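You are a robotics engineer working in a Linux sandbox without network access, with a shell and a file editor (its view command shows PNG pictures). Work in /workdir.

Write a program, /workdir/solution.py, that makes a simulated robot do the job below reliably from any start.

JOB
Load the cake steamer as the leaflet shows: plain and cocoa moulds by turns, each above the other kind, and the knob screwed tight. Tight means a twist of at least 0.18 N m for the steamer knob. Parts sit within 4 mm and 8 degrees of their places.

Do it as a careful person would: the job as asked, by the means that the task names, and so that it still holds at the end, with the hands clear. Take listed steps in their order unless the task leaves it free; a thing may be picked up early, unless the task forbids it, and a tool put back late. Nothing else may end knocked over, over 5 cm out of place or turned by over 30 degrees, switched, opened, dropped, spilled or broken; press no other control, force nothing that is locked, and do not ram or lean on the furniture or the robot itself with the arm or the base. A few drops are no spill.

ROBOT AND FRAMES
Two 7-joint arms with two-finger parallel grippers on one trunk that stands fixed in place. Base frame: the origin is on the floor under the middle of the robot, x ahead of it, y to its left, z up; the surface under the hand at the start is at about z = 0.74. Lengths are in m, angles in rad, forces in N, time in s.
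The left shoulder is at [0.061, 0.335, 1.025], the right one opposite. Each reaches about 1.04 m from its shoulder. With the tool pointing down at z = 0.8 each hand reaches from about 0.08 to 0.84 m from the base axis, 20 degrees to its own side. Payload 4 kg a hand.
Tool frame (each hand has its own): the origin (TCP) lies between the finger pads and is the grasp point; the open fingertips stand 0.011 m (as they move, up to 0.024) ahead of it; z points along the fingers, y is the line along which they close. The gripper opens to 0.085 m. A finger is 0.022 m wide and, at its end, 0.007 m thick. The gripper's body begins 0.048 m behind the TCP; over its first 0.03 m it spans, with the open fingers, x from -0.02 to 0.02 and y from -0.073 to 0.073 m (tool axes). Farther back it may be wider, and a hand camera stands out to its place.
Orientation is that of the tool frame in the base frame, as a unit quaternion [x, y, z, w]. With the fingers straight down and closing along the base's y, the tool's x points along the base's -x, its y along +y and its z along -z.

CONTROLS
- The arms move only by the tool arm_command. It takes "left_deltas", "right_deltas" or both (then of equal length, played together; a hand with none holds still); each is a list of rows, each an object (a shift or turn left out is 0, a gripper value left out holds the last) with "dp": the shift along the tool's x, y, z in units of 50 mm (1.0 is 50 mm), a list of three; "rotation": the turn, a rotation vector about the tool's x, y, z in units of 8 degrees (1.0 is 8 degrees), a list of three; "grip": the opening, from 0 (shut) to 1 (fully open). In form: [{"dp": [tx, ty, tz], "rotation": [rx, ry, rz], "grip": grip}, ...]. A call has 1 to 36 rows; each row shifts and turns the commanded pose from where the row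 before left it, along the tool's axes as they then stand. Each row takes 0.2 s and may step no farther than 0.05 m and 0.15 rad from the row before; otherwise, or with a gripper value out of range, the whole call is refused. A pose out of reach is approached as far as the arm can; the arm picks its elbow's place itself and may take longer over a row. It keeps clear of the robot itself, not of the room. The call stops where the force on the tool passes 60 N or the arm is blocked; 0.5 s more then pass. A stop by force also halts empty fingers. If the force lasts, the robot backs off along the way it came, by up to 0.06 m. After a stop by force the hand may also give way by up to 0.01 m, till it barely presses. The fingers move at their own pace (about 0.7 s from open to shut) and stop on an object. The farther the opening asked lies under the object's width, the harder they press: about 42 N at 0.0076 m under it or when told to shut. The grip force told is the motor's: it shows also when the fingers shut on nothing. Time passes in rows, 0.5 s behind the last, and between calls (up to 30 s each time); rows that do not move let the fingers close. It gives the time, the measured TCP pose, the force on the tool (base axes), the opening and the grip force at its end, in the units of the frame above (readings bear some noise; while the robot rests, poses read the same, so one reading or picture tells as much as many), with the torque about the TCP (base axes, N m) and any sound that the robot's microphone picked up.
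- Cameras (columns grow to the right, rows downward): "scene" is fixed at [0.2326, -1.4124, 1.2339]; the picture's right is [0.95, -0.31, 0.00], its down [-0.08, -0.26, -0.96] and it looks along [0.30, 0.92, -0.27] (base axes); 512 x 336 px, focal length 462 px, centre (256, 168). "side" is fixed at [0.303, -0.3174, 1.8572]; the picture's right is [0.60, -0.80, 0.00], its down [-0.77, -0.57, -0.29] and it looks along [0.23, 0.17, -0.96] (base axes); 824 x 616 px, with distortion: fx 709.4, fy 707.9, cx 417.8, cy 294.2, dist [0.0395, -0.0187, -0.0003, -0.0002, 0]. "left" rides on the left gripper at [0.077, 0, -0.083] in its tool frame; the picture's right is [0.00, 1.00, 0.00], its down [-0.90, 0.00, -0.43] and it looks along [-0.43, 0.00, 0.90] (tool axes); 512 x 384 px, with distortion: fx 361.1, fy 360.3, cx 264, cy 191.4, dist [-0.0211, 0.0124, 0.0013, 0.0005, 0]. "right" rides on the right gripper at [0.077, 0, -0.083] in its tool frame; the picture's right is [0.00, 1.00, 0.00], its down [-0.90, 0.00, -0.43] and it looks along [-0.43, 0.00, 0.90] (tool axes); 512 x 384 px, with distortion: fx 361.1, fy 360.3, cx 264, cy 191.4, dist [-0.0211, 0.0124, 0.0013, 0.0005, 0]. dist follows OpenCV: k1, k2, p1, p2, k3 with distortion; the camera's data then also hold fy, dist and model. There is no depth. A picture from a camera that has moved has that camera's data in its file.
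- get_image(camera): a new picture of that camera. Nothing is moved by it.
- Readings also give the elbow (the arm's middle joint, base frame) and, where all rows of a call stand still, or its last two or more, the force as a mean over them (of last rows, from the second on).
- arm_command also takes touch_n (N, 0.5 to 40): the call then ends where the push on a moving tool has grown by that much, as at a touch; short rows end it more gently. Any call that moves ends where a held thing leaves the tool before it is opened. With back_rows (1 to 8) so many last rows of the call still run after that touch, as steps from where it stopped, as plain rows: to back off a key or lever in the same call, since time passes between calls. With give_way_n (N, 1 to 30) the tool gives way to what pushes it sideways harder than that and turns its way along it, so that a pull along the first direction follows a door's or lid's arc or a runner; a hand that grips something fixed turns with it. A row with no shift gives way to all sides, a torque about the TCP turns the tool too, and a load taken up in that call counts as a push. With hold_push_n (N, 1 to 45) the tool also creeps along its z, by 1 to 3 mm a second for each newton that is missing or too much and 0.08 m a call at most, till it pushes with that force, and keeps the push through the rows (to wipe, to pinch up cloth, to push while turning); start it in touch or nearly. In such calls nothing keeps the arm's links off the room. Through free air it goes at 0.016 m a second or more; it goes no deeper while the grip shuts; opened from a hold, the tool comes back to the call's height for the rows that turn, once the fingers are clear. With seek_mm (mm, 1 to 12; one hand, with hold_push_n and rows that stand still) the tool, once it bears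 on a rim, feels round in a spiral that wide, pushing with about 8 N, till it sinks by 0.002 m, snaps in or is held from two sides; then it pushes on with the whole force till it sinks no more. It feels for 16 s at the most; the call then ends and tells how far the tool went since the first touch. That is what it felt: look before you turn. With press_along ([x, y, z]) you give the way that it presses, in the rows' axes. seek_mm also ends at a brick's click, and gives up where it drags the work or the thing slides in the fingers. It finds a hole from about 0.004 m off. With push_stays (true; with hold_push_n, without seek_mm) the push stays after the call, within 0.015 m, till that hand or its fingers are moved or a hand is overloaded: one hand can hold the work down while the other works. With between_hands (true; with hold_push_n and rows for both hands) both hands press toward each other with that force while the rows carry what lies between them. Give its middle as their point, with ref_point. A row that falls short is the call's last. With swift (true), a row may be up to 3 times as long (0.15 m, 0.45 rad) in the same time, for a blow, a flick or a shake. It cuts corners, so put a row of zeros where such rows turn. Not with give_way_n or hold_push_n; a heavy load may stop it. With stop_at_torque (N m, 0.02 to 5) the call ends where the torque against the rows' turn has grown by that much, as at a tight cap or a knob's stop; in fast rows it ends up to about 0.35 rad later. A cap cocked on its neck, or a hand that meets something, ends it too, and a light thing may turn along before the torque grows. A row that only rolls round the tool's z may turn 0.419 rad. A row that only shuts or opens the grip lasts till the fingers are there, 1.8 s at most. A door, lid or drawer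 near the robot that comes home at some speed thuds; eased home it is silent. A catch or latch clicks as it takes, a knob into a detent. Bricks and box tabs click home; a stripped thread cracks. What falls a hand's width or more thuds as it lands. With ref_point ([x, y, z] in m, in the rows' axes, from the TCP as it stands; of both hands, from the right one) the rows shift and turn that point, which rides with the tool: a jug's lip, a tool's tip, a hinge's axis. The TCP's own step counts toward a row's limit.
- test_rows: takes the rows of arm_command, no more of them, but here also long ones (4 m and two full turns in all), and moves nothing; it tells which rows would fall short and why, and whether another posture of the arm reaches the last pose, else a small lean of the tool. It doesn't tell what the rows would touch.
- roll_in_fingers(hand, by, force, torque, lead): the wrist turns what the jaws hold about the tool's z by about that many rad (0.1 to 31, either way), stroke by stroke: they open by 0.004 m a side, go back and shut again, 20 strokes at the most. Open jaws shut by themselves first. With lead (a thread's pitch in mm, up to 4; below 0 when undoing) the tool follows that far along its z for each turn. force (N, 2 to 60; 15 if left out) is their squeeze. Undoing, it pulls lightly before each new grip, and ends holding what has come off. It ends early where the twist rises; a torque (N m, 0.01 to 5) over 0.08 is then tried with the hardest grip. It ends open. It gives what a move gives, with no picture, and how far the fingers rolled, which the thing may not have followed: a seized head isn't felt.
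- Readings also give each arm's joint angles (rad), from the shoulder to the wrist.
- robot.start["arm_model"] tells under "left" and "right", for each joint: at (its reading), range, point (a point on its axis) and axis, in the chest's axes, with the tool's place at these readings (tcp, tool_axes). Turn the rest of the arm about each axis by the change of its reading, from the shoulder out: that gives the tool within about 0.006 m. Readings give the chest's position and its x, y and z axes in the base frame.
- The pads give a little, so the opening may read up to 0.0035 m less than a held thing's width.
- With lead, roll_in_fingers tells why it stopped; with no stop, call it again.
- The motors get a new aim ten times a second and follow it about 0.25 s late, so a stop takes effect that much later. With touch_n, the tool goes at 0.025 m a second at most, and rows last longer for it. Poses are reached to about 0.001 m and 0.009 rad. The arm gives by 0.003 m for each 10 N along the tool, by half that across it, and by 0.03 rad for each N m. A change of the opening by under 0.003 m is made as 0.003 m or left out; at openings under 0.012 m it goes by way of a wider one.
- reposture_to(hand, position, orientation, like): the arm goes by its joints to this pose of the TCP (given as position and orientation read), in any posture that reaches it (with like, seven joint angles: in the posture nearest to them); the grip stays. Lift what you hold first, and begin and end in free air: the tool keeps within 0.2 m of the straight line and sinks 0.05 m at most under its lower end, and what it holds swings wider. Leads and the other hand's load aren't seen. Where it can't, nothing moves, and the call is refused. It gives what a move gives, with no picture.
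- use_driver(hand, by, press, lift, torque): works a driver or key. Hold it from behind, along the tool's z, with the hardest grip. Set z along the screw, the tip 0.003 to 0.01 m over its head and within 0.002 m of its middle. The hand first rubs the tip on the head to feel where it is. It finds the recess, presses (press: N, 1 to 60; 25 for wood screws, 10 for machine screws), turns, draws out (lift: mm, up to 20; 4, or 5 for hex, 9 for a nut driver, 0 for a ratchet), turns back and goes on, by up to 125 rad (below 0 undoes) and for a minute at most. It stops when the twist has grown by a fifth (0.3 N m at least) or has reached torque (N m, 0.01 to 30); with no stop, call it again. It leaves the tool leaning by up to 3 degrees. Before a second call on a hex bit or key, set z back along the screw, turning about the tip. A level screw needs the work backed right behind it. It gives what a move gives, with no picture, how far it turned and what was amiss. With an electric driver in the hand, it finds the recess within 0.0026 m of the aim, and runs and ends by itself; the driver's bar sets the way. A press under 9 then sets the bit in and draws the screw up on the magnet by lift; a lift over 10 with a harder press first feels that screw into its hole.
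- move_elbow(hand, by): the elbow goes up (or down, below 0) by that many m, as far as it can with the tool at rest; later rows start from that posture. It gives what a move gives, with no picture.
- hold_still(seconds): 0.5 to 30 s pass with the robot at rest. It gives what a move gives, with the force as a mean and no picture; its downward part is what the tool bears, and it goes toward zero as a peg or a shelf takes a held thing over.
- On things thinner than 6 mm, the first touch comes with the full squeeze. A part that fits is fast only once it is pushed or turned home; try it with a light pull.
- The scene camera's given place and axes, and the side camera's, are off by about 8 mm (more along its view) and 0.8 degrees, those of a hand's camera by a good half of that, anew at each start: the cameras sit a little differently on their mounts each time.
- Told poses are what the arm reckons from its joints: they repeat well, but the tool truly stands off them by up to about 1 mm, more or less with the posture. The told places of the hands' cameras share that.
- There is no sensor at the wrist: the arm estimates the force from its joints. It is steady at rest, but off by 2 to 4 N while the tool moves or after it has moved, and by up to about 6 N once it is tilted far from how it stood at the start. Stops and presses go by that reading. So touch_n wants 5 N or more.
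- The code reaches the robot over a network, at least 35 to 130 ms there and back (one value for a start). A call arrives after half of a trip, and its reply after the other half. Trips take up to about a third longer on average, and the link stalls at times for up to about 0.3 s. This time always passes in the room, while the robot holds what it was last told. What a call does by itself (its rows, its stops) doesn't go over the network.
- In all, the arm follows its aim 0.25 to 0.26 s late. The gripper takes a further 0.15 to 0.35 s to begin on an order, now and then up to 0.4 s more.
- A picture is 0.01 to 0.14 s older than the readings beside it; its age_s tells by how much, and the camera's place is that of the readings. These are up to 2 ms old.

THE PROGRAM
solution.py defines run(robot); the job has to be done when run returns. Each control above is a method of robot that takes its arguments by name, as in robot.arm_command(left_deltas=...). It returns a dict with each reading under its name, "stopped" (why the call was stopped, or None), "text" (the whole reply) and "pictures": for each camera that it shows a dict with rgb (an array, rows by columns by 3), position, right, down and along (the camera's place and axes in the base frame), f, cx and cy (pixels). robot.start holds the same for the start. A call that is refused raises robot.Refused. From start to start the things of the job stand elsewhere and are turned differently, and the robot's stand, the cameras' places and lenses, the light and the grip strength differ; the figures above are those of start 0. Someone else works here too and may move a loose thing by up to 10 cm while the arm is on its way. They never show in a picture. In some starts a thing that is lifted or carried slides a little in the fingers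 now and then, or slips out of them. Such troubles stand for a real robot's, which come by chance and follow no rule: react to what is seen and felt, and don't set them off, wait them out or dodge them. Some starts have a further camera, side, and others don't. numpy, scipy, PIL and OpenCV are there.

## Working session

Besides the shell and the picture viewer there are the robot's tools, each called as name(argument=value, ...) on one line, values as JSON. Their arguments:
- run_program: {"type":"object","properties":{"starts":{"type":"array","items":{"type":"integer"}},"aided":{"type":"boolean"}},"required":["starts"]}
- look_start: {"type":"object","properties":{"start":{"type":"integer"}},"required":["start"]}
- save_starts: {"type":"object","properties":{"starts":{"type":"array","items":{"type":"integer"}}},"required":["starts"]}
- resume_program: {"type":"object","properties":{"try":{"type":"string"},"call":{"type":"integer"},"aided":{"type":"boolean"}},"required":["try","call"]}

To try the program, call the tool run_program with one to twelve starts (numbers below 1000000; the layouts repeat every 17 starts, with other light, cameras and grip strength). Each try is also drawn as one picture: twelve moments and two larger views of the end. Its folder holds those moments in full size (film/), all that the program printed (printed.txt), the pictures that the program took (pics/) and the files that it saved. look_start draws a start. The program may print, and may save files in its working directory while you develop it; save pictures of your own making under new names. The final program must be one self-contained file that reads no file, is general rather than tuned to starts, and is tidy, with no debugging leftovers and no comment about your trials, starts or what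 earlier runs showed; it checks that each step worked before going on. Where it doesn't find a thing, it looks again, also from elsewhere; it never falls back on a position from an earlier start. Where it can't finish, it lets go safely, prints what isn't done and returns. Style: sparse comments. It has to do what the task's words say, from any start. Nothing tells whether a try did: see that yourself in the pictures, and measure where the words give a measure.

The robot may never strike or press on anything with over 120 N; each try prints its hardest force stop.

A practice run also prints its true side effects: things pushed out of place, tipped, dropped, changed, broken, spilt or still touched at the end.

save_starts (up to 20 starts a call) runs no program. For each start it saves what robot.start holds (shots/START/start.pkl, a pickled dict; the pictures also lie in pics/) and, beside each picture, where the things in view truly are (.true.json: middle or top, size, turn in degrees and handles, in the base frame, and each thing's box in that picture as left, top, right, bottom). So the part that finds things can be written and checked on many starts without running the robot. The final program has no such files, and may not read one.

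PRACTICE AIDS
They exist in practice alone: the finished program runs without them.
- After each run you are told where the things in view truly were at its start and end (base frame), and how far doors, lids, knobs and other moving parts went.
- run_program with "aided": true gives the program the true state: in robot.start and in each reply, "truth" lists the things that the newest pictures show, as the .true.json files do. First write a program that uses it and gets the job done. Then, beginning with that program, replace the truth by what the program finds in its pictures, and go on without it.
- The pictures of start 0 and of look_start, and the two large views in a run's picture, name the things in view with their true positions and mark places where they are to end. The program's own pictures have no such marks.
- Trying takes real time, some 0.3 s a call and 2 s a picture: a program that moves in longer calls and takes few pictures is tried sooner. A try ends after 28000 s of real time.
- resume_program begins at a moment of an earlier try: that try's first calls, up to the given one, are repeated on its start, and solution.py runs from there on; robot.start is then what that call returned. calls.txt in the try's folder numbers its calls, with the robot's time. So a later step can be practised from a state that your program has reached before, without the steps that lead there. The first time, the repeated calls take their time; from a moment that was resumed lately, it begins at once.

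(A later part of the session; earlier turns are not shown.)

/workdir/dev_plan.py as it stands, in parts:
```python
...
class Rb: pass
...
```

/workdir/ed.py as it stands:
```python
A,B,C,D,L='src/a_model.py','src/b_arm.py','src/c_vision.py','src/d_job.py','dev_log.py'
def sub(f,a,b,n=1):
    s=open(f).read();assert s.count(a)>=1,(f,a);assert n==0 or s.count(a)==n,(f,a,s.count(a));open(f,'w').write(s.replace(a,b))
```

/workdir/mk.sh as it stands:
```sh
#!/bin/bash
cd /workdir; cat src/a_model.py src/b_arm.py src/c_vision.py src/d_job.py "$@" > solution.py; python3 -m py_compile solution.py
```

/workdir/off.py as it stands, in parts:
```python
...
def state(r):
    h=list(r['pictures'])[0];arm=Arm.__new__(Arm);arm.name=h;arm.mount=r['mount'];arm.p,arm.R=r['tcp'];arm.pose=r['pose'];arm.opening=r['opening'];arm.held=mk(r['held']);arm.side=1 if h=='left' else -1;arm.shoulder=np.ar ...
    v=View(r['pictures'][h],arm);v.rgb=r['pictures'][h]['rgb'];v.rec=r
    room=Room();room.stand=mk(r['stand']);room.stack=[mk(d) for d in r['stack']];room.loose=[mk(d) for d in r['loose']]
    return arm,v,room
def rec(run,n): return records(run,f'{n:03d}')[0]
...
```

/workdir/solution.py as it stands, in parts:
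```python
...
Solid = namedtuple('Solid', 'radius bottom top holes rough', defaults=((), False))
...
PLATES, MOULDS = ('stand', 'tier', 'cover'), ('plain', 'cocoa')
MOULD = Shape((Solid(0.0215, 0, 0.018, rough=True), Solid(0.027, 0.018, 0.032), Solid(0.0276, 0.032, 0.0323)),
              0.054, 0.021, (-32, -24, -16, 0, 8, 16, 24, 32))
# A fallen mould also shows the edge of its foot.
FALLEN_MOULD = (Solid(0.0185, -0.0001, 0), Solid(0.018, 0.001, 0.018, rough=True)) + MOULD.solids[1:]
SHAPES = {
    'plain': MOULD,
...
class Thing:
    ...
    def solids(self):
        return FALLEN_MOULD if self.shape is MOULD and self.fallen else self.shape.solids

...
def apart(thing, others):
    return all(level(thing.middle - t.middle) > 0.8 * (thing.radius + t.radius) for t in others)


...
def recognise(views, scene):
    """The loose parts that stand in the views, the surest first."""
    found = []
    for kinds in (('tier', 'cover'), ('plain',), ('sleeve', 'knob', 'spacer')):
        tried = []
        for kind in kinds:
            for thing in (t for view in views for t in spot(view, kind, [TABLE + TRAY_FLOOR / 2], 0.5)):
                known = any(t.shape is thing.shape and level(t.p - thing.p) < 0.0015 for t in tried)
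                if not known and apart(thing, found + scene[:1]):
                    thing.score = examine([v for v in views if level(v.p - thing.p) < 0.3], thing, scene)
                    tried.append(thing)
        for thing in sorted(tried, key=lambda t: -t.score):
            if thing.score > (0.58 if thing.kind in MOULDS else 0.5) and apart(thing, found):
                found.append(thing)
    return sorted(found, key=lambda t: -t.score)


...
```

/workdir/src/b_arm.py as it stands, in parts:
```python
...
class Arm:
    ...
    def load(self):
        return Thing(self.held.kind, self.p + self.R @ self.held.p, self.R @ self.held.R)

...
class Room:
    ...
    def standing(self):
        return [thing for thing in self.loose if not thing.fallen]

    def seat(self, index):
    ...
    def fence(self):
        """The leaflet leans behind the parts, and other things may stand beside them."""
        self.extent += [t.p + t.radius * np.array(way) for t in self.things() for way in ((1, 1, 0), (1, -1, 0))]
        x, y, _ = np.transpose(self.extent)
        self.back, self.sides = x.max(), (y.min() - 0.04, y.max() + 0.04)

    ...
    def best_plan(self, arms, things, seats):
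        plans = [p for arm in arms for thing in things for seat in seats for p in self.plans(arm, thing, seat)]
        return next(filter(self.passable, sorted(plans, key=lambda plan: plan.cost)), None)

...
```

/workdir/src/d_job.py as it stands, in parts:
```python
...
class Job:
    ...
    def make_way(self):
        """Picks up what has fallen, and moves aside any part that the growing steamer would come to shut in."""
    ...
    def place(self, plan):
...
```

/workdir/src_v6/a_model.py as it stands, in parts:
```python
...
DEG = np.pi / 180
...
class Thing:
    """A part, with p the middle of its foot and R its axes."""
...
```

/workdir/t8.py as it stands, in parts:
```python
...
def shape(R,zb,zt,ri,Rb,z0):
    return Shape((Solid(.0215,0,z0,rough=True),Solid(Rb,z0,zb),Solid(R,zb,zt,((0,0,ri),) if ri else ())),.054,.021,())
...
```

```bash
cd /workdir && cat src/b_arm.py; for f in t53.py t56.py t57.py t58.py; do echo "### $f"; cat $f; done
```

```text
def between(a, b, step, swing):
    """Poses from just after a up to b."""
    d = b - a
    count = max(np.linalg.norm(d[:3]) / step, np.hypot(d[3], d[4]) / swing, 1)
    count = int(np.ceil(count - 1e-6))
    return a + d * np.arange(1, count + 1)[:, None] / count


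UPPER_ARM, FOREARM = 0.4208, 0.3143
POSTURE = [-0.3, 0.16, 0, 1.7, 0, 1.28, 1.7]


class Arm:
    def __init__(self, robot, name):
        self.robot, self.name = robot, name
        self.side = 1 if name == 'left' else -1
        self.shoulder = np.array(robot.start['chest position']) + [0.061, 0.335 * self.side, 0]
        self.home = np.array([0.40, 0.44 * self.side, 1.04, 100 * DEG * self.side, 0])
        self.mount, self.calibrated = np.zeros(6), False
        self.held = None
        self.read(robot.start)
        self.aim = (self.p, self.R)

    def read(self, reply):
        def value(key):
            return reply[f'{self.name}_{key}']
        self.reply = reply
        self.p = np.array(value('position'))
        self.R = Rotation.from_quat(value('orientation')).as_matrix()
        self.opening, self.squeeze = value('grip_width'), value('gripper_force')
        self.force, self.torque = np.array(value('contact_force')), np.array(value('torque'))
        self.joints = np.array(value('joint angles'))
        rough = self.bearing(self.p - 0.31 * self.R[:, 2]) + self.side * (np.pi - self.joints[6])
        heading = rough + wrap(np.arctan2(-self.R[0, 1], self.R[1, 1]) - rough)
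        self.pose = np.r_[self.p, heading, np.arctan2(-self.R[2, 0], -self.R[2, 2])]

    def bearing(self, point):
        d = point - self.shoulder
        return np.arctan2(d[..., 1], d[..., 0])

    def margins(self, poses):
        """The reach (m), the wrist's roll and the wrist's bend (rad) that the poses leave to spare."""
        tool = axes_of(poses)[..., 2]
        wrist = poses[..., :3] - 0.3095 * tool
        d, bearing = wrist - self.shoulder, self.bearing(wrist)
        span = np.linalg.norm(d, axis=-1)
        reach = np.minimum(np.minimum(0.734 - span, span - 0.27), level(d) - 0.15)
        roll = self.side * (poses[..., 3] - bearing)
        corner = np.arccos(np.clip((span ** 2 + FOREARM ** 2 - UPPER_ARM ** 2) / (2 * span * FOREARM), -1, 1))
        pitch = np.arctan2(d[..., 2], level(d)) - corner
        outward = tool[..., 0] * np.cos(bearing) + tool[..., 1] * np.sin(bearing)
        # A wrist that comes near straight may flip over.
        least = np.arcsin(np.sin(pitch) * outward - np.cos(pitch) * tool[..., 2])
        most = np.arccos(np.cos(pitch) * outward + np.sin(pitch) * tool[..., 2])
        return reach, np.minimum(roll - 6 * DEG, 350 * DEG - roll), np.minimum(least - 0.28, 1.95 - most)

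    def play(self, poses, pressing=False, **options):
        """Goes through the poses, one a row. Returns why it stopped, if it did."""
        for first in range(0, len(poses), 36):
            rows = []
            p, R = self.aim
            for pose in poses[first:first + 36]:
                axes = axes_of(pose)
                rows.append({'dp': (R.T @ (pose[:3] - p) / 0.05).tolist(),
                             'rotation': (Rotation.from_matrix(R.T @ axes).as_rotvec() / (8 * DEG)).tolist()})
                p, R = pose[:3], axes
            self.read(self.robot.arm_command(**{self.name + '_deltas': rows}, **options))
            slack = Rotation.from_matrix(R.T @ self.R).as_rotvec()
            give = 3 if pressing and 'out of reach' not in self.reply['text'] else 1
            astray = np.linalg.norm(self.p - p) > 0.004 * give or np.linalg.norm(slack) > 0.03 * give
            stopped = self.reply['stopped'] or ('fell short' if astray else None)
            # The arm yields under a load, so only in free air does its pose tell where it was sent.
            share = 1 if stopped else 0 if pressing else 0.3
            self.aim = (p + share * (self.p - p), R @ turn(share * slack))
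            if self.held and not self.holds(self.held.shape):
                kind, self.held = self.held.kind, None
                raise Trouble(f'the {kind} slipped out of the fingers')
            if stopped:
                return stopped
        return None

    def move(self, *goals, speed=0.18, **options):
        poses, here = [], self.pose
        for goal in goals:
            if poses:
                poses.append(here)
            poses.extend(between(here, goal, 0.2 * speed, 0.12))
            here = goal
        stopped = self.play(poses, **options)
        if stopped == 'fell short' and np.linalg.norm(self.p - here[:3]) < 0.015 and np.linalg.norm(self.force) < 5:
            stopped = self.play(between(self.pose, here, 0.01, 0.12), **options)
        return stopped

    def feel(self, goal, speed=0.02, force=9):
        """Goes to the goal until something is met. Returns the distance that is left."""
        left = np.inf
        for _ in range(5):
            stopped = self.move(goal, speed=speed, pressing=True, touch_n=force)
            before, left = left, np.linalg.norm(goal[:3] - self.p)
            # Joint friction can pass for a touch, so a touch only counts when it repeats.
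            if not stopped or left < 0.0015 or before - left < 0.002:
                break
            speed = min(speed, 0.012)
        return left

    def reposture(self):
        orientation = Rotation.from_matrix(axes_of(self.home)).as_quat()
        self.read(self.robot.reposture_to(hand=self.name, position=self.home[:3].tolist(),
                                          orientation=orientation.tolist(), like=POSTURE))
        self.aim = (self.p, self.R)

    def look(self):
        return View(self.robot.get_image(camera=self.name)['pictures'][self.name], self)

    def grip(self, opening):
        rows = [{'grip': float(np.clip(opening / 0.085, 0, 1))}]
        self.read(self.robot.arm_command(**{self.name + '_deltas': rows}))

    def take(self, thing):
        self.held = Thing(thing.kind, self.R.T @ (thing.p - self.p), self.R.T @ thing.R)

    def pose_for(self, seat, heading):
        """The pose, near that heading, that has the held part in the seat."""
        axis = self.held.R[:, 2]
        lean = wrap(np.arctan2(-axis[0], -axis[2]) - seat.fallen * seat.slant(heading))
        if seat.kind == 'tier':
            x, y, _ = attitude(heading, lean) @ self.held.R[:, 0]
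            heading += wrap(seat.yaw - np.arctan2(y, x), np.pi / 2)
        return np.r_[seat.p - attitude(heading, lean) @ self.held.p, heading, lean]

    def load(self):
        return Thing(self.held.kind, self.p + self.R @ self.held.p, self.R @ self.held.R)

    def holds(self, shape):
        return self.squeeze > 3 and -0.007 < self.opening - shape.width < 0.004

    def lifted(self, by):
        """The pose that much straight above the present one, or as far up as the arm can go."""
        poses = between(self.pose, raised(self.pose, by), 0.005, 1)
        least = np.minimum(self.margins(self.pose), 0.002)
        fine = np.cumprod((np.transpose(self.margins(poses)) >= least).all(1)).sum()
        return poses[fine - 1] if fine else self.pose

    def skins(self):
        """Points on the hand and on its load, each with the radius of a post that might pass between them."""
        skins = [(np.vstack(hand_points(round(self.opening, 3))), 0)]
        if self.held:
            body = np.vstack([circle(36) * r + UP * s.bottom for s in self.held.shape.solids
                              for r in np.arange(s.radius, 0, -0.015)])
            skins.append((self.held.p + body @ self.held.R.T, 0.014))
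        return skins


Plan = namedtuple('Plan', 'cost arm thing seat pick place')


def strain(margin, least, enough):
    """0 with enough margin, 1 with the least, and out of the question below that."""
    return np.where(margin < least, np.inf, np.clip((enough - margin) / (enough - least), 0, 1) ** 2)


class Room:
    """What stands on the table, and the ways of the hands among it."""

    def __init__(self):
        self.stand = None
        self.stack = []
        self.loose = []
        self.vacant = []
        self.tried = []
        self.turned = 0
        self.extent, self.back, self.sides = [], 0.8, (-np.inf, np.inf)

    def things(self):
        return ([self.stand] if self.stand else []) + self.stack + self.loose

    def standing(self):
        return [thing for thing in self.loose if not thing.fallen]

    def seat(self, index):
        kind, height, hole = STEPS[index]
        if kind == 'knob':
            height += PITCH * max(TURNS - self.turned / (2 * np.pi), 0)
        if hole is None:
            return Thing(kind, self.stand.p + UP * height, self.stand.R)
        plate, base = (self.stand, 0) if index < TIER else (self.stack[TIER], STEPS[TIER].height)
        return Thing(kind, plate.p + plate.R @ np.r_[HOLES[hole][:2], height - base], plate.R)

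    def grown(self):
        """A copy with the next part in its seat."""
        room = deepcopy(self)
        room.stack += [room.seat(index) for index in range(len(STEPS))[len(room.stack):][:1]]
        return room

    def top_plate(self):
        return [t for t in [self.stand] + self.stack if t.kind in PLATES][-1]

    def rise(self, thing):
        """How far to lift a part from its place until it is clear of the rod and of all other parts."""
        if level(thing.p - self.stand.p) < 0.02:
            return self.stand.p[2] + ROD_TOP + (0.015 if thing.kind in PLATES else 0.010) - thing.p[2]
        return max(TABLE + CLUTTER + 0.018 - thing.ground, 0.046)

    def settle(self):
        """Puts the model's parts back into the middle of their play."""
        self.stand.p[2] = TABLE
        for index, thing in enumerate(self.stack):
            seat = self.seat(index)
            thing.p = seat.p
            if index != TIER:
                thing.R = seat.R

    def fence(self):
        """The leaflet leans behind the parts, and other things may stand beside them."""
        self.extent += [t.p + t.radius * np.array(way) for t in self.things() for way in ((1, 1, 0), (1, -1, 0))]
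        x, y, _ = np.transpose(self.extent)
        self.back, self.sides = x.max(), (y.min() - 0.04, y.max() + 0.04)

    def contains(self, point):
        return 0.28 < point[0] < self.back + 0.005 and self.sides[0] - 0.05 < point[1] < self.sides[1] + 0.05

    def clearance(self, points, but=None, thinnest=0):
        gap = gap_to(points, [(x, y, max(r, thinnest), top) for t in self.things() if t is not but
                              for x, y, r, top in t.cylinders()])
        x, y, z = points[..., 0], points[..., 1], points[..., 2] - TABLE
        leaflet = 0.85 * (self.back + 0.02 + 0.55 * z - x)
        beside = np.maximum(z - 0.06, np.minimum(y - self.sides[0], self.sides[1] - y))
        return np.minimum(gap, np.minimum(leaflet, beside).min(1))

    def strain_of(self, arm, poses, opening, rise, but=None):
        """How awkward each pose is to come down to from rise above it."""
        reach, roll, bend = np.minimum(arm.margins(poses), arm.margins(raised(poses, rise)))
        cost = strain(reach, 0.002, 0.04) + strain(roll, 0, 25 * DEG) + strain(bend, 0, 0.25)
        wrist = poses[:, :3] - 0.3095 * axes_of(poses)[..., 2]
        cost += strain(arm.side * wrist[:, 1], -0.3, -0.1) + strain(-abs(poses[:, 4]), -60 * DEG, -40 * DEG)
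        fine = np.isfinite(cost)
        if fine.any():
            fingers, body = (placed_at(q, poses[fine]) for q in hand_points(opening))
            room = np.minimum(self.clearance(body, but), body[..., 2].min(1) - TABLE - TRAY_RIM)
            cost[fine] += 3 * strain(self.clearance(fingers, but), 0.0012, 0.012) + 3 * strain(room, 0.003, 0.018)
        return cost

    def tries(self, arm, lean):
        return sum(abs(lean - tried) < 0.05 for name, tried in self.tried if name == arm.name)

    def plans(self, arm, thing, seat):
        """The best way for each lean in which the arm can take the thing to its seat."""
        shape, found = thing.shape, []
        for picks, places in grips(thing, seat, arm.side):
            heading, lean = picks[:, 3:].T
            first = self.strain_of(arm, picks, round(shape.width + 0.012, 3), self.rise(thing), thing)
            first += 0.2 * abs(lean) + 0.3 * (lean > 0) + 0.03 * abs(heading - arm.pose[3])
            first += 0.7 * self.tries(arm, lean)
            second = self.strain_of(arm, places, round(shape.width + 0.006, 3), self.rise(seat))
            if thing.kind == 'knob' and not thing.fallen:
                second += self.strain_of(arm, grip_pose(shape, seat.p, places[:, 3] - 80 * DEG, lean[0]), 0.04, 0)
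            change = places[:, 3] - heading[:, None]
            cost = first[:, None] + second + 0.15 * abs(change)
            if thing.kind == 'tier':
                cost[abs(wrap(change - seat.yaw + thing.yaw, np.pi / 2)) > 0.01] = np.inf
            i, j = np.unravel_index(np.argmin(cost), cost.shape)
            if np.isfinite(cost[i, j]):
                found.append(Plan(cost[i, j], arm, thing, seat, picks[i], places[j]))
        return found

    def passable(self, plan):
        """Whether the hand has a way from the part to its seat."""
        arm = copy(plan.arm)
        arm.p, arm.R = plan.pick[:3], axes_of(plan.pick)
        arm.take(plan.thing)
        arm.pose, arm.opening = raised(plan.pick, self.rise(plan.thing)), plan.thing.shape.width
        return self.route(arm, raised(plan.place, self.rise(plan.seat))) is not None

    def best_plan(self, arms, things, seats):
        plans = [p for arm in arms for thing in things for seat in seats for p in self.plans(arm, thing, seat)]
        return next(filter(self.passable, sorted(plans, key=lambda plan: plan.cost)), None)

    def free_spots(self, thing):
        """The part, upright in each place that a mould has left free."""
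        others = [t for t in self.things() if t is not thing or not t.fallen]
        return [Thing(thing.kind, p) for p in self.vacant if all(level(p - t.middle) > t.radius + 0.03 for t in others)]

    def when_needed(self, thing):
        """The room as it will be at the last step that may call for this part."""
        room = copy(self)
        room.stack, room.loose = list(self.stack), [thing]
        while any(step.kind == thing.kind for step in STEPS[len(room.stack) + 1:]):
            room.stack.append(room.seat(len(room.stack)))
        return room

    def stroke(self, arms):
        """The arm, the headings and the lean for the longest easy clockwise stroke at the knob."""
        knob, best, most = self.stack[-1], None, 0
        for arm in arms:
            headings = np.sort(arm.side * np.arange(-70 * DEG, 380 * DEG, NOTCH))[::-1]
            for lean in np.array(knob.shape.leans) * DEG:
                cost = self.strain_of(arm, grip_pose(knob.shape, knob.p, headings, lean), 0.044, 0.02, knob)
                for first, last in np.flatnonzero(np.diff(np.r_[0, cost < 1.2, 0])).reshape(-1, 2):
                    run = slice(first, min(last, first + 37))
                    worth = (run.stop - first - 4) / (1 + 3 * abs(lean) + cost[run].mean() + self.tries(arm, lean))
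                    if worth > most:
                        best, most = (arm, headings[run], lean), worth
        return best

    def vantage(self, arm, target, distance, lean, roll):
        """A pose from which the hand's camera looks at the target, with about that roll of the wrist."""
        rolls = np.arange(-30, 390, 10) * DEG
        headings = arm.bearing(target) + arm.side * rolls
        tcp = target - attitude(headings, lean) @ (EYE + distance * GAZE)
        poses = np.c_[tcp, headings, np.full(len(rolls), lean)]
        cost = self.strain_of(arm, poses, 0.085, 0) + abs(rolls - roll)
        cost += strain(self.clearance(placed_at(hand_points(0.085)[0], poses)), 0.015, 0.04)
        return poses[np.argmin(cost)] if np.isfinite(cost.min()) else None

    def route(self, arm, goal):
        """Waypoints from where the arm is to the goal, well clear of everything."""
        here, skins = arm.pose, arm.skins()
        routes = [[goal]]
        aside = np.r_[0.52, 0.24 * arm.side]

        def outside(pose):
            away = pose[:2] - self.stand.p[:2] if self.stand else np.zeros(2)
            if not 0.03 < np.linalg.norm(away) < 0.12:
                return pose
            return shifted(pose, np.r_[0.05 * unit(unit(away) + unit(aside - pose[:2])), 0])

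        for z in (max(here[2], goal[2]), TABLE + 0.17, TABLE + 0.25):
            a, b = (np.r_[q[:2], max(q[2], z), q[3:]] for q in (here, goal))
            c, d = outside(here), outside(goal)
            z = max(a[2], b[2])
            middle = [np.r_[aside, z, here[3:]], np.r_[aside, z, goal[3:]]]
            routes += [[a, goal], [b, goal], [a, b, goal], [c, d, goal], [c, np.r_[d[:3], here[3:]], d, goal],
                       middle + [goal], [a] + middle + [b, goal], [c] + middle + [d, goal]]
            if not arm.held or arm.held.kind not in MOULDS:
                upright = [q * [1, 1, 1, 1, 0] for q in middle]
                routes += [upright + [goal], [c] + upright + [goal], [a] + upright + [b, goal]]
        best, least = None, np.inf
        for route in routes:
            stops = [here] + route
            length = sum(np.linalg.norm((b - a) * [1, 1, 1, 0.1, 0.1]) + 0.02 for a, b in zip(stops, stops[1:]))
            if length >= least:
                continue
            poses = np.vstack([here] + [between(a, b, 0.015, 0.15) for a, b in zip(stops, stops[1:])])
            gap = np.inf
            for skin, thinnest in skins:
                points = placed_at(skin, poses)
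                gap = np.minimum(gap, self.clearance(points, thinnest=thinnest))
                gap = np.minimum(gap, points[..., 2].min(1) - TABLE - CLUTTER + 0.008)
            reach, roll, bend = arm.margins(poses)
            cost = length
            # Near its two ends a route needs no more room than those ends have.
            away = np.minimum(*(np.linalg.norm((poses - q) * [1, 1, 1, 0.1, 0.1], axis=1) for q in (here, goal)))
            for margin, enough in ((gap, 0.025), (reach, 0.015), (0.1 * roll, 0.01), (0.1 * bend, 0.01)):
                wanted = np.minimum(enough, min(margin[0], margin[-1]) + 0.2 * away)
                cost += 100 * max(0, (wanted - margin).max() - 0.001)
                cost += np.inf if margin.min() < min(0, margin[0] - 0.001) else 0
            if cost < least:
                best, least = route, cost
        return best
### t53.py
from dev_plan import *
from off import rec,state,all_truth,records
from multiprocessing import Pool
def sim(a):
    run,n=a
    rb=Rb();rb.start=pickle.load(open(f'shots/0/start.pkl','rb'));job=Job(rb);room=job.room
    r=rec(run,n);_,_,rm=state(r);room.stand,room.stack,room.loose=rm.stand,rm.stack,rm.loose;room.vacant=r['vacant'];room.extent=r['extent']
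    if run.endswith('138'): room.loose.append(Thing(*pickle.load(open('/tmp/cocked.pkl','rb'))))
    room.fence()
    for a in job.arms: a.pose=a.home;a.opening=.085
    out=[[(t.kind,np.round(t.middle,3).tolist(),round(t.tilt/DEG),round(np.arctan2(t.R[1,2],t.R[0,2])/DEG)) for t in room.loose if t.fallen]]
    def pick(p):
        room.loose.remove(p.thing);job.plan=p;room.tried=[];out.append(f'{len(room.stack)}:{p.thing.kind} {p.arm.name[0]} c{p.cost:.1f} l{p.pick[4]/DEG:.0f}>{p.place[4]/DEG:.0f} t{p.seat.tilt/DEG:.0f}')
        if p.thing.kind in MOULDS and not p.thing.fallen: room.vacant.append(p.thing.p)
    def set_down(arm,spot,h): room.loose.append(spot)
    job.pick,job.set_down=pick,set_down;t0=time.time()
    while any(t.fallen for t in room.loose):
        job.make_way();seat=room.seat(len(room.stack))
        p=room.best_plan(job.arms,[t for t in room.standing() if t.kind==seat.kind],[seat])
        if p is None: out.append(f'{len(room.stack)}{seat.kind}:NONE');break
        room.loose.remove(p.thing);room.stack.append(seat)
        if seat.kind in MOULDS: room.vacant.append(p.thing.p)
    return run,out,round(time.time()-t0)
if __name__=='__main__':
    for r in Pool(2).imap(sim,[('030_start138',80),('030_start140',82)]): print(*r,flush=True)
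### t56.py
from off import *
import solution
run='032_start221'
R=[rec(run,n) for n in range(119,165)]
q=[t for t in all_truth(R) if t.kind=='knob'][0];c=np.array(q.info['centre'])
S=[state(r) for r in R];views=[s[1] for s in S];room=S[-1][2];room.extent=list(R[-1]['extent']);room.loose=[];room.fence()
print('contains',room.contains(c),'apart',apart(lying('knob',c,0),room.things()),level(c-room.stand.p))
ims=[];best=None
for v in views:
    if level(v.p-c)<.2:
        f=spot_fallen(v,'knob',room);hit=[(k,t) for k,t in enumerate(f) if level(t.middle-c)<.012]
        print(v.rec['file'][-26:],len(f),[(k,round(level(t.middle-c)*1e3)) for k,t in hit])
        for k,t in hit:
            near=[w for w in views if level(w.p-t.p)<.25];s=examine(near,t,room.things());print('   ',round(s,2),support(near,t,room.things()),np.round(t.middle-c,4),round(t.tilt/DEG),round(np.arctan2(t.R[1,2],t.R[0,2])/DEG))
            if best is None or s>best[0]: best=(s,t)
if best:
    t=best[1];pickle.dump((t.kind,t.p,t.R),open('/tmp/knob.pkl','wb'))
    for v in views:
        if support([v],t,room.things())[1]>10: ims.append(crop(v,draw(v,[t],room.things()+[t],sc=6),c,32,6))
    sheet(ims[:8],'o.png',4)
### t57.py
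from dev_plan import *
from off import rec,state
rb=Rb();rb.start=pickle.load(open(f'shots/0/start.pkl','rb'));job=Job(rb);room=job.room
r=rec('032_start221',165);_,_,rm=state(r);room.stand,room.stack,room.loose=rm.stand,rm.stack,rm.loose;room.vacant=r['vacant'];room.extent=r['extent'];room.fence()
print([(t.kind,np.round(t.middle,3),round(t.tilt/DEG),round(np.arctan2(t.R[1,2],t.R[0,2])/DEG)) for t in room.loose])
for a in job.arms: a.pose=a.home;a.opening=.085
t=room.loose[0]
for flip in (0,1):
  if flip: t.p,t.R=2*t.middle-t.p,t.R*[1,-1,-1]
  for arm in job.arms:
    seat=room.free_spots(t)[0]
    for picks,places in grips(t,seat,arm.side):
        _,i=np.unique(np.round(picks[:,3],3),return_index=True)
        for p in picks[i]:
            if abs(p[4])>61*DEG or abs(p[4])<15*DEG: continue
            m=np.minimum(arm.margins(p[None]),arm.margins(raised(p[None],room.rise(t))))[:,0]
            if m.min()<0: continue
            f,b=(placed_at(q,p[None]) for q in hand_points(.044))
            cf,cb=room.clearance(f,t)[0],room.clearance(b,t)[0]
            if min(cf,cb)>-.012: print(flip,arm.name,'h%.0f l%.0f'%(p[3]/DEG,p[4]/DEG),'angle %.0f'%(wrap(p[4]+t.slant(p[3]))/DEG),np.round(m,3),'fing %.1f body %.1f floor %.1f'%(cf*1e3,cb*1e3,(b[...,2].min()-TABLE-TRAY_RIM)*1e3),room.strain_of(arm,p[None],.044,room.rise(t),t))
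### t58.py
from off import *
import solution
R=[rec('032_start221',n) for n in range(119,165)]
S=[state(r) for r in R];views=[s[1] for s in S];room=S[-1][2];room.loose=[]
t0=Thing(*pickle.load(open('/tmp/knob.pkl','rb')));near=[w for w in views if level(w.p-t0.p)<.25]
Thing.solids=property(lambda s:SOL if s.kind=='knob' else s.shape.solids)
out=[]
for rc,hc,rb in product((.0125,.013,.0135,.014),(.003,.004,.005),(.0151,.0155,.016)):
    SOL=(Solid(rc,0,hc),Solid(rb,hc,.018));res=[]
    for flip in (1,0):
        t=t0.copy()
        if flip: t.p,t.R=2*t.middle-t.p,t.R*[1,-1,-1]
        res.append(round(examine(near,t,room.things()),2));res.append(round(t.tilt/DEG))
    out.append((res,rc,hc,rb))
for r in sorted(out,reverse=True)[:12]: print(r)
```

```bash
cd /workdir && cp -r src src_v7 && python3 - <<'E'
from ed import *
sub(A,'''# A fallen mould also shows the edge of its foot.
FALLEN_MOULD = (Solid(0.0185, -0.0001, 0), Solid(0.018, 0.001, 0.018, rough=True)) + MOULD.solids[1:]
''','''# A fallen mould or knob also shows the edge of its foot.
FALLEN = dict.fromkeys(MOULDS, (Solid(0.0185, -0.0001, 0), Solid(0.018, 0.001, 0.018, rough=True)) + MOULD.solids[1:])
FALLEN['knob'] = (Solid(0.013, 0, 0.005), Solid(0.0151, 0.005, 0.018))
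''')
sub(A,"return FALLEN_MOULD if self.shape is MOULD and self.fallen else self.shape.solids","return FALLEN[self.kind] if self.kind in FALLEN and self.fallen else self.shape.solids")
sub(C,"if thing.score > (0.58 if thing.kind in MOULDS else 0.5) and apart(thing, found):","if thing.score > (0.58 if thing.kind in MOULDS + ('knob',) else 0.5) and apart(thing, found):")
E
./mk.sh && awk 'length>120' solution.py; time python3 t56.py; cat dev_plan.py; cat dev_drop.py
```

```text
contains True apart True 0.10352076863637767
t221/x119_left_look_at.pkl 33 []
t221/x126_left_look_at.pkl 25 [(16, 3), (19, 3)]
    0.45 (np.float64(0.4215456674473068), 427) [-0.0008 -0.0037  0.002 ] 88 66
    0.37 (np.float64(0.3488372093023256), 430) [-0.0004 -0.0025  0.0014] 90 81
221/x127_right_look_at.pkl 36 []
221/x128_right_look_at.pkl 46 [(0, 6), (1, 2)]
    0.45 (np.float64(0.4272300469483568), 426) [-0.0008 -0.0037  0.002 ] 88 66
    0.69 (np.float64(0.6527093596059114), 406) [ 0.0001 -0.0007  0.0012] 85 -111
221/x133_right_look_at.pkl 41 []
221/x134_right_look_at.pkl 37 [(0, 1), (3, 4)]
    0.68 (np.float64(0.6527093596059114), 406) [ 0.     -0.0007  0.0012] 85 -111
    0.69 (np.float64(0.6470588235294118), 408) [-0.     -0.0006  0.0012] 85 -111
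t221/x150_left_look_at.pkl 25 []
t221/x153_left_look_at.pkl 14 []
221/x157_right_look_at.pkl 29 []
221/x160_right_look_at.pkl 25 [(0, 2), (5, 7)]
    0.69 (np.float64(0.6477832512315271), 406) [ 0.0001 -0.0007  0.0012] 85 -111
    0.44 (np.float64(0.44364508393285373), 417) [-0.0009 -0.0037  0.002 ] 87 67
import pickle,json,glob,time,sys
from solution import *
NAMES={'plain batter mould':'plain','cocoa batter mould':'cocoa','spacer tube':'spacer','steamer tier':'tier','drip cover':'cover','grip sleeve':'sleeve','steamer knob':'knob','steamer stand':'stand'}
def truth_things(s):
    seen={}
    for f in glob.glob(f'shots/{s}/pics/*.true.json'):
        for t in json.load(open(f))['things']:
            if t['name'] in NAMES: seen[(t['name'],tuple(t['centre']))]=Thing(NAMES[t['name']],[*t['centre'][:2],t['foot_top_z'][0]],turn(UP*t['yaw']*DEG))
    return list(seen.values())
class Rb: pass
if __name__=='__main__':
  for s in map(int,sys.argv[1:]):
    rb=Rb();rb.start=pickle.load(open(f'shots/{s}/start.pkl','rb'))
    arms=[Arm(rb,'left'),Arm(rb,'right')];room=Room();T=truth_things(s)
    room.stand=st=[t for t in T if t.kind=='stand'][0];room.loose=[t for t in T if t.kind!='stand'];room.fence()
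    R=turn(UP*wrap(st.yaw,np.pi/2));steps=[]
    for lv,z in enumerate((.014,.066)):
        for k in (0,3,1,2): steps.append(Thing(('plain','cocoa')[(k+lv)%2],st.p+R@np.r_[HOLES[k][:2],0]+UP*z))
        steps+= [Thing('spacer',st.p+UP*.046),Thing('tier',st.p+UP*.080,R)] if lv==0 else [Thing('spacer',st.p+UP*.098),Thing('cover',st.p+UP*.132),Thing('sleeve',st.p+UP*.158),Thing('knob',st.p+UP*.178)]
    print('== start',s,st.p,round(wrap(st.yaw,np.pi/2)/DEG))
    for seat in steps:
        t0=time.time();rise=.046 if seat.kind in('plain','cocoa') else st.p[2]+ROD_TOP+.012-seat.p[2]
        P=[p for a in arms for t in room.loose if t.kind==seat.kind for p in room.plans(a,t,seat,rise)]
        if not P: print(seat.kind,'NONE');continue
        p=min(P,key=lambda p:p.cost);w=seat.shape.width
        g1=[int(1e3*room.clearance(placed_at(q,p.pick[None]),p.thing)[0]) for q in hand_points(round(w+.012,3))];g2=[int(1e3*room.clearance(placed_at(q,p.place[None]))[0]) for q in hand_points(round(w+.006,3))]
        print(f'{seat.kind:7s}{p.arm.name:6s} cost {p.cost:.2f} lean {p.pick[4]/DEG:4.0f} h {p.pick[3]/DEG:5.0f}->{p.place[3]/DEG:5.0f} gap {g1} {g2} reach {p.arm.margins(p.pick)[0]*1e3:4.0f} {p.arm.margins(raised(p.place,rise))[0]*1e3:4.0f} t {time.time()-t0:.1f}')
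        room.loose.remove(p.thing);room.stack.append(seat);p.arm.pose=p.place


# practice only: makes parts fall, to exercise the recovery
MODE=None
class Done(BaseException): pass
def fallen_truth(): return [(t.kind,t.info['centre'],t.info['tilt']) for t in G.truth if t.info['tilt']>5]
hook(D,'recognise_fallen',lambda r,v,k,s:say('FALLEN',k,[(round(t.score,2),np.round(t.middle,3).tolist(),round(t.tilt/DEG)) for t in r]))
hook(Job,'stand_up',before=lambda job,t:say('STAND UP',t.kind,np.round(t.middle,3),round(t.tilt/DEG)))
hook(Job,'find_steamer',lambda r,job:say('TRUTH tilted',fallen_truth()))
def tip(job,thing,rng):
    room=job.room
    plans=[p for a in job.arms for p in room.plans(a,thing,thing) if p.cost<3]
    rng.shuffle(plans)
    for p in plans:
        a=p.arm;top=raised(p.pick,room.rise(thing)+.02)
        if room.route(a,raised(p.pick,room.rise(thing))) is None and np.linalg.norm(a.pose-a.home)<.1: continue
        end=top.copy();end[4]+=-np.sign(top[4]+1e-3)*rng.uniform(62,80)*DEG
        way=between(top,end,1,.1)
        if abs(end[4])>56*DEG or np.min(a.margins(way))<0.002: continue
        if room.clearance(placed_at(np.vstack(hand_points(.06)),way),thing).min()<.006: continue
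        job.pick(p);a.move(top,end);a.held=None;a.grip(thing.shape.width+.03);a.move(a.lifted(.05));say('TIPPED',thing.kind);job.plan=None
        return True
    say('cannot tip',thing.kind)
make_way0,go0=Job.make_way,Job.go
def make_way1(job):
    if not hasattr(G,'rng'):
        G.rng=np.random.default_rng(int(job.robot.start['pictures']['left']['rgb'].sum()));G.drops=0
        G.mode=MODE or ('tip','real')[G.rng.integers(2)];say('MODE',G.mode)
        if G.mode=='tip':
            for kind in [G.rng.choice(['spacer','sleeve','knob']),G.rng.choice(['plain','cocoa'])]:
                things=[t for t in job.room.loose if t.kind==kind];G.rng.shuffle(things)
                any(tip(job,t,G.rng) for t in things)
            raise Trouble('tipped on purpose')
    make_way0(job)
    if G.mode=='tip' and (len(job.room.stack)>=4 or not job.missing() and not any(t.fallen for t in job.room.loose)):
        say('missing',job.missing(),[t.kind for t in job.room.loose if t.fallen]);raise Done
def go1(job,arm,goal):
    if sys._getframe(1).f_code.co_name=='place' and G.mode=='real' and arm.held.kind not in PLATES and G.drops<3 and G.rng.random()<.4:
        route=job.room.route(arm,goal);poses=[];here=arm.pose
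        for g in route:
            if poses: poses.append(here)
            poses.extend(between(here,g,.036,.12));here=g
        k=G.rng.integers(len(poses)+1);G.drops+=1;poses=(poses+[here]*3)[:k+3];w=arm.held.shape.width
        if len(poses)>36: arm.play(poses[:-10]);k-=len(poses)-10;poses=poses[-10:]
        r0=arm.robot
        class R:
            def arm_command(s,**kw):
                kw[arm.name+'_deltas'][k]['grip']=(w+.012)/.085;return r0.arm_command(**kw)
        arm.robot=R();say('DROP',arm.held.kind,'row',k,np.round(poses[k][:3],3),'to go',round(level(poses[k][:3]-goal[:3]),3))
        try: arm.play(poses)
        finally: arm.robot=r0
    go0(job,arm,goal)
Job.make_way,Job.go=make_way1,go1
run1=run
def run(robot):
    try: run1(robot)
    except Done: pass
real	0m16.374s
user	0m17.102s
sys	0m0.416s
```

```bash
cd /workdir && cat > t59.py <<'E'
from dev_plan import *
from off import rec,state
rb=Rb();rb.start=pickle.load(open(f'shots/0/start.pkl','rb'));job=Job(rb);room=job.room
r=rec('032_start221',165);_,_,rm=state(r);room.stand,room.stack=rm.stand,rm.stack;room.vacant=r['vacant'];room.extent=r['extent']
room.loose=[Thing(*pickle.load(open('/tmp/knob.pkl','rb')))];room.fence()
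for a in job.arms: a.pose=a.home;a.opening=.085
out=[]
def pick(p):
    room.loose.remove(p.thing);job.plan=p;room.tried=[];out.append(f'{len(room.stack)}:{p.thing.kind} {p.arm.name[0]} c{p.cost:.1f} l{p.pick[4]/DEG:.0f}>{p.place[4]/DEG:.0f} t{p.seat.tilt/DEG:.0f} {np.round(p.seat.p,3)}')
def set_down(arm,spot,h): room.loose.append(spot)
job.pick,job.set_down=pick,set_down;t0=time.time()
job.make_way();seat=room.seat(len(room.stack))
p=room.best_plan(job.arms,[t for t in room.standing() if t.kind==seat.kind],[seat])
print(out,p and p.cost,time.time()-t0)
E
python3 t59.py; sed -n 1,200p dev_log.py | head -80; ls runs/032_start221 | head; grep -n -i "knob" runs/032_start221/printed.txt | head -20
```

```text
['13:knob r c1.6 l30>-55 t0 [ 0.58  -0.455  0.744]'] 0.0 3.928133726119995

import pickle,sys,traceback,time
NAMES={'plain batter mould':'plain','cocoa batter mould':'cocoa','spacer tube':'spacer','steamer tier':'tier','drip cover':'cover','grip sleeve':'sleeve','steamer knob':'knob','steamer stand':'stand'}
class G: n=0;calls=0;truth=[];job=None;f=None;t=0
def say(*a):
    if G.f is None: G.f=open('dev.txt','w')
    print(f'[{G.calls} t{G.t:.0f} x{G.n}]',*a,file=G.f);G.f.flush()
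def truth_of(r):
    out=[]
    for t in r.get('truth',[]):
        if t['name'] in NAMES:
            k=NAMES[t['name']];o=Thing(k,t['centre'],turn(UP*t['yaw']*DEG));o.p[2]=t['foot_top_z'][0];o.info=t;out.append(o)
    return out
def err(t):
    c=[q for q in G.truth if q.kind==t.kind]
    if not c: return f'{t.kind} {np.round(t.p,4)} tilt {t.tilt/DEG:.1f}'
    q=min(c,key=lambda q:np.linalg.norm(q.p-t.p));mid=t.p+t.R[:,2]*t.height/2
    return f'{t.kind} err {np.round((np.r_[mid[:2],t.p[2]]-q.p)*1e3,1)} tilt {t.tilt/DEG:.1f}/{q.info["tilt"]}'+(f' yaw {wrap(t.yaw-q.yaw,np.pi/2)/DEG:.1f}' if t.kind in('stand','tier') else '')
class Log:
    def __init__(s,robot): s.r=robot;s.start=robot.start;s.L=[];s.Refused=robot.Refused
    def __getattr__(s,k):
        f=getattr(s.r,k)
        def g(**kw):
            G.calls+=1
            try: r=f(**kw)
            except s.Refused as e: say('REFUSED',k,e);raise
            s.L.append((k,kw,{a:b for a,b in r.items() if a not in('pictures',)}));G.t=r.get('t',G.t)
            if k=='get_image': G.truth=truth_of(r);G.last=r
            if r.get('stopped'): say('  stopped:',r['stopped'])
            for l in r['text'].split('\n'):
                if any(w in l for w in('sound','heard','thud','crack','click','fell short','falls short')): say('  TEXT',l[:200])
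            return r
        return g
def hook(owner,name,after=None,before=None):
    f=owner[name] if isinstance(owner,dict) else getattr(owner,name)
    def g(*a,**k):
        if before: before(*a,**k)
        r=f(*a,**k)
        if after: after(r,*a,**k)
        return r
    if isinstance(owner,dict): owner[name]=g
    else: setattr(owner,name,g)
def dump(t): return t and (t.kind,t.p.copy(),t.R.copy())
def on_look(v,arm):
    G.n+=1;tag=sys._getframe(2).f_code.co_name;room=G.job.room;r=G.last
    rec=dict(pictures={arm.name:r['pictures'][arm.name]},truth=r.get('truth',[]),tag=tag,tcp=(arm.p,arm.R),pose=arm.pose,opening=arm.opening,mount=arm.mount,held=dump(arm.held),stand=dump(room.stand),stack=[dump(t) for t in room.stack],loose=[dump(t) for t in room.loose],call=G.calls,turned=room.turned,vacant=list(room.vacant),extent=list(room.extent),mounts=[a.mount for a in G.job.arms])
    pickle.dump(rec,open(f'x{G.n:03d}_{arm.name}_{tag}.pkl','wb'))
D=globals()
hook(Arm,'look',on_look)
hook(Arm,'feel',lambda r,arm,*a,**k:say(f'  feel left {r*1e3:.1f} F',np.round(arm.force,1)))
hook(Arm,'reposture',lambda r,arm:say('  reposture',arm.name,arm.joints))
hook(Arm,'holds',lambda r,arm,sh:r or say('  NOT HELD',arm.opening,arm.squeeze))
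hook(D,'follow_turn',lambda r,v,room:say(f'  turned {room.turned/2/np.pi:.2f} yaw {room.stand.yaw/DEG:.1f}',err(room.stand),*[(round(a.p[2],4),np.round(a.force,0).tolist(),a.torque[2]) for a in G.job.arms if a.squeeze>3],[(t.info['yaw'],t.info['centre']) for t in G.truth if t.kind in('knob','stand')]))
hook(Job,'start_thread',lambda r,job,arm:say('  thread',r,[(x[2][arm.name+'_position'][2],x[2][arm.name+'_contact_force'][2]) for x in job.robot.L[-4:]]))
hook(Job,'take_stock',before=lambda job:say('TAKE STOCK'))
hook(Job,'set_down',before=lambda job,arm,s,h:say('SET DOWN',s.kind,np.round(s.p,3)))
hook(Job,'shows_seated',lambda r,job,arm:r or say('NOT SEATED'))
hook(D,'calibrate',lambda r,v,s:say('cal',len(v),r and (err(r[0]),np.round(r[1][:3]*1e3,1),np.round(r[1][3:]/DEG,2))))
hook(D,'recognise',lambda r,*a:say('recognise',len(r),*[f'{t.kind[:3]}{t.score:.2f}' for t in r]))
hook(D,'refind',lambda r,v,t,s:say('  refind',r and f'{r.score:.2f} moved {np.round((r.p-t.p)*1e3,1)} {err(r)}'))
hook(D,'fit_stack',lambda r,v,room,*a:sys._getframe(2).f_code.co_name=='follow_turn' or say(f'  stack {r[0]:.2f}/{r[1]}',err(room.stand),'|',room.stack and err(room.stack[-1])+' s=%.2f/%d'%support(v,room.stack[-1],room.things()+list(a[0] if a else []))))
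hook(D,'fit_load',lambda r,v,arm,s:say(f'  load {r:.2f}/%.2f'%support([v],arm.load(),s)[0],err(arm.load()),'moved',np.round((arm.held.p-G.held.p)*1e3,1),'w',arm.opening,'prior',G.prior),lambda v,arm,s:(setattr(G,'held',arm.held.copy()),setattr(G,'prior',err(arm.load())[len(arm.held.kind):])))
hook(Job,'pick',before=lambda job,p:say(f'== {len(job.room.stack)} {p.thing.kind} {p.arm.name} cost {p.cost:.2f} lean {p.pick[4]/DEG:.0f} h {p.pick[3]/DEG:.0f}->{p.place[3]/DEG:.0f}'))
hook(Job,'__init__',lambda r,job,robot:setattr(G,'job',job))
hook(Trouble,'__init__',before=lambda e,*a:say('TROUBLE',*a))
run0=run
def run(robot):
    robot=Log(robot);t0=time.time()
    try: run0(robot)
    except Exception: say(traceback.format_exc());print('EXCEPTION')
    finally:
        pickle.dump(robot.L,open('log.pkl','wb'));say('end, real',round(time.time()-t0),'cpu',round(time.process_time()))
calls.txt
dev.txt
film
film.png
log.pkl
pics
printed.txt
solution.py
x001_left_look_at.pkl
x002_left_look_at.pkl
1:Stopped: no knob was found within reach.
2:Not done: putting in the knob, screwing the knob tight
```

```bash
cd /workdir && cat resume.py; tail -40 runs/032_start221/dev.txt | cut -c1-200
```

```text
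"""python3 resume.py RUN N : builds solution.py that resumes with the state of look N; prints the call to resume at"""
import sys,subprocess
from off import *
run,n=sys.argv[1],int(sys.argv[2]);r=rec(run,n)
if 'mounts' not in r:
    m={list(q['pictures'])[0]:q['mount'] for q in records(run)};r['mounts']=[m['left'],m['right']];r['turned']=0;r['vacant']=[];r['extent']=[]
st={k:r[k] for k in('stand','stack','loose','mounts','turned','vacant','extent')}
open('/tmp/res.py','w').write(f'''
ST=pickle.loads({pickle.dumps(st)!r})
def restore(job):
    room=job.room;room.stand=Thing(*ST['stand']);room.stack=[Thing(*d) for d in ST['stack']];room.loose=[Thing(*d) for d in ST['loose']]
    room.turned,room.vacant,room.extent=ST['turned'],ST['vacant'],ST['extent'];room.fence()
    for a,m in zip(job.arms,ST['mounts']): a.mount=m;a.calibrated=True
    rp,ts=Arm.reposture,Job.take_stock;n=[0]
    def rp2(a):
        n[0]+=1
        if n[0]>2: rp(a)
    def ts2(j): Job.take_stock=ts
    Arm.reposture=rp2;Job.take_stock=ts2
hook(Job,'__init__',lambda r,job,robot:restore(job))
''')
subprocess.run(['./mk.sh','dev_log.py','/tmp/res.py']+sys.argv[3:]);print('resume at call',r['call'],r['tag'],len(r['stack']))
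028: 11/12 (117: cocoa ended at z .767 near stand; 'no cocoa within reach')
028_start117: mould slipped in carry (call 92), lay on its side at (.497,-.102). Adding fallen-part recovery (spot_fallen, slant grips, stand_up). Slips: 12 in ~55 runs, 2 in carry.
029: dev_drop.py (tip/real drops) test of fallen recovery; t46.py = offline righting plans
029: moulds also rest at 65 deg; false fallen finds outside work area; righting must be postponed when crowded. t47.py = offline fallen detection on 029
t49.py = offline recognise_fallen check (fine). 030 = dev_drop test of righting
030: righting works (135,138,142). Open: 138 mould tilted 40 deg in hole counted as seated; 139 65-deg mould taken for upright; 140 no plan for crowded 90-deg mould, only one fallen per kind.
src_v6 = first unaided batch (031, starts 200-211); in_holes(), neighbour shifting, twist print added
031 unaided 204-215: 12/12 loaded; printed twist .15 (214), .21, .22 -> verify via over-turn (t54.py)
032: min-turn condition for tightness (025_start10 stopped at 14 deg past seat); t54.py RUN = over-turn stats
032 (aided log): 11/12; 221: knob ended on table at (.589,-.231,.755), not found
[402 t695 x114]   refind 0.53 moved [-0.5 -0.5  0.1] knob err [ 0.2  0.1 -0.2] tilt 0.0/0
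[405 t700 x114]   feel left 1.4 F [ 1.8 -0.1 -1.8]
[408 t704 x114]   stopped: stopped in row 9 (right hand): the held thing left the tool; the commanded pose is now the measured one
[408 t704 x114]   TEXT heard: thud
[408 t704 x114]   NOT HELD 0.0205 0.0
[408 t704 x114] TROUBLE the knob slipped out of the fingers
[408 t704 x114] TAKE STOCK
[411 t708 x115]   stack 0.99/139 stand err [ 0.9 -0.2  1. ] tilt 0.0/0 yaw 0.6 | sleeve err [-0.2 -0.3  1. ] tilt 0.0/0 s=0.89/64
[413 t710 x116]   stack 0.99/224 stand err [ 0.8 -0.4  0.5] tilt 0.0/0 yaw 0.6 | knob err [ 57.8  85.6 190.3] tilt 0.0/84 s=0.00/59
[415 t716 x117]   stack 0.81/197 stand err [0.9 0.1 1.2] tilt 0.0/0 yaw 0.7 | knob err [ 57.9  86.1 190.8] tilt 0.0/84 s=0.09/55
[417 t723 x118]   stack 0.88/204 stand err [ 0.2 -0.3 -0.4] tilt 0.0/0 yaw -0.1 | knob err [ 57.2  85.7 189.5] tilt 0.0/84 s=0.05/56
[417 t723 x118] NOT SEATED
[451 t768 x134] recognise 1 spa0.54
[483 t818 x149] recognise 0
[515 t878 x164] recognise 0
[515 t878 x164] TROUBLE no knob was found within reach
[515 t878 x164] TAKE STOCK
[518 t912 x165]   stack 0.97/140 stand err [ 0.9 -0.3  1.2] tilt 0.0/0 yaw 0.6 | sleeve err [-0.2 -0.4  1.2] tilt 0.0/0 s=0.89/63
[552 t952 x181] recognise 0
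[584 t998 x196] recognise 0
[616 t1058 x211] recognise 0
[616 t1058 x211] TROUBLE no knob was found within reach
[616 t1058 x211] TAKE STOCK
[619 t1092 x212]   stack 0.98/139 stand err [ 0.7 -0.4  1. ] tilt 0.0/0 yaw 0.6 | sleeve err [-0.4 -0.5  1. ] tilt 0.0/0 s=0.89/63
[653 t1133 x228] recognise 0
[685 t1182 x243] recognise 0
[717 t1241 x258] recognise 0
[717 t1241 x258] TROUBLE no knob was found within reach
[717 t1241 x258] TAKE STOCK
[720 t1276 x259]   stack 0.97/140 stand err [ 0.7 -0.2  1.2] tilt 0.0/0 yaw 0.6 | sleeve err [-0.4 -0.2  1.2] tilt 0.0/0 s=0.90/63
[754 t1316 x275] recognise 1 spa0.51
[786 t1364 x290] recognise 0
[788 t1384 x290]   reposture right [-0.293  0.134  0.026  1.735 -0.002  1.272  1.717]
[819 t1425 x305] recognise 0
[819 t1425 x305] TROUBLE no knob was found within reach
[819 t1425 x305] TAKE STOCK
[822 t1459 x306]   stack 0.97/139 stand err [ 0.8 -0.5  0.9] tilt 0.0/0 yaw 0.6 | sleeve err [-0.3 -0.6  0.9] tilt 0.0/0 s=0.90/63
[856 t1500 x322] recognise 2 spa0.54 kno0.51
[856 t1500 x322] TROUBLE no knob was found within reach
[858 t1512 x322] end, real 2166 cpu 694
```

```bash
cd /workdir && python3 resume.py 032_start221 115 && sed -n 406,414p runs/032_start221/calls.txt | cut -c1-160
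```

```text
resume at call 411 look_at 13
406 700.8 s arm_command
407 702.1 s arm_command
408 704.5 s arm_command
409 706.1 s arm_command
410 708.1 s arm_command
411 708.1 s get_image
412 710.0 s arm_command
413 710.0 s get_image
414 716.5 s arm_command
```

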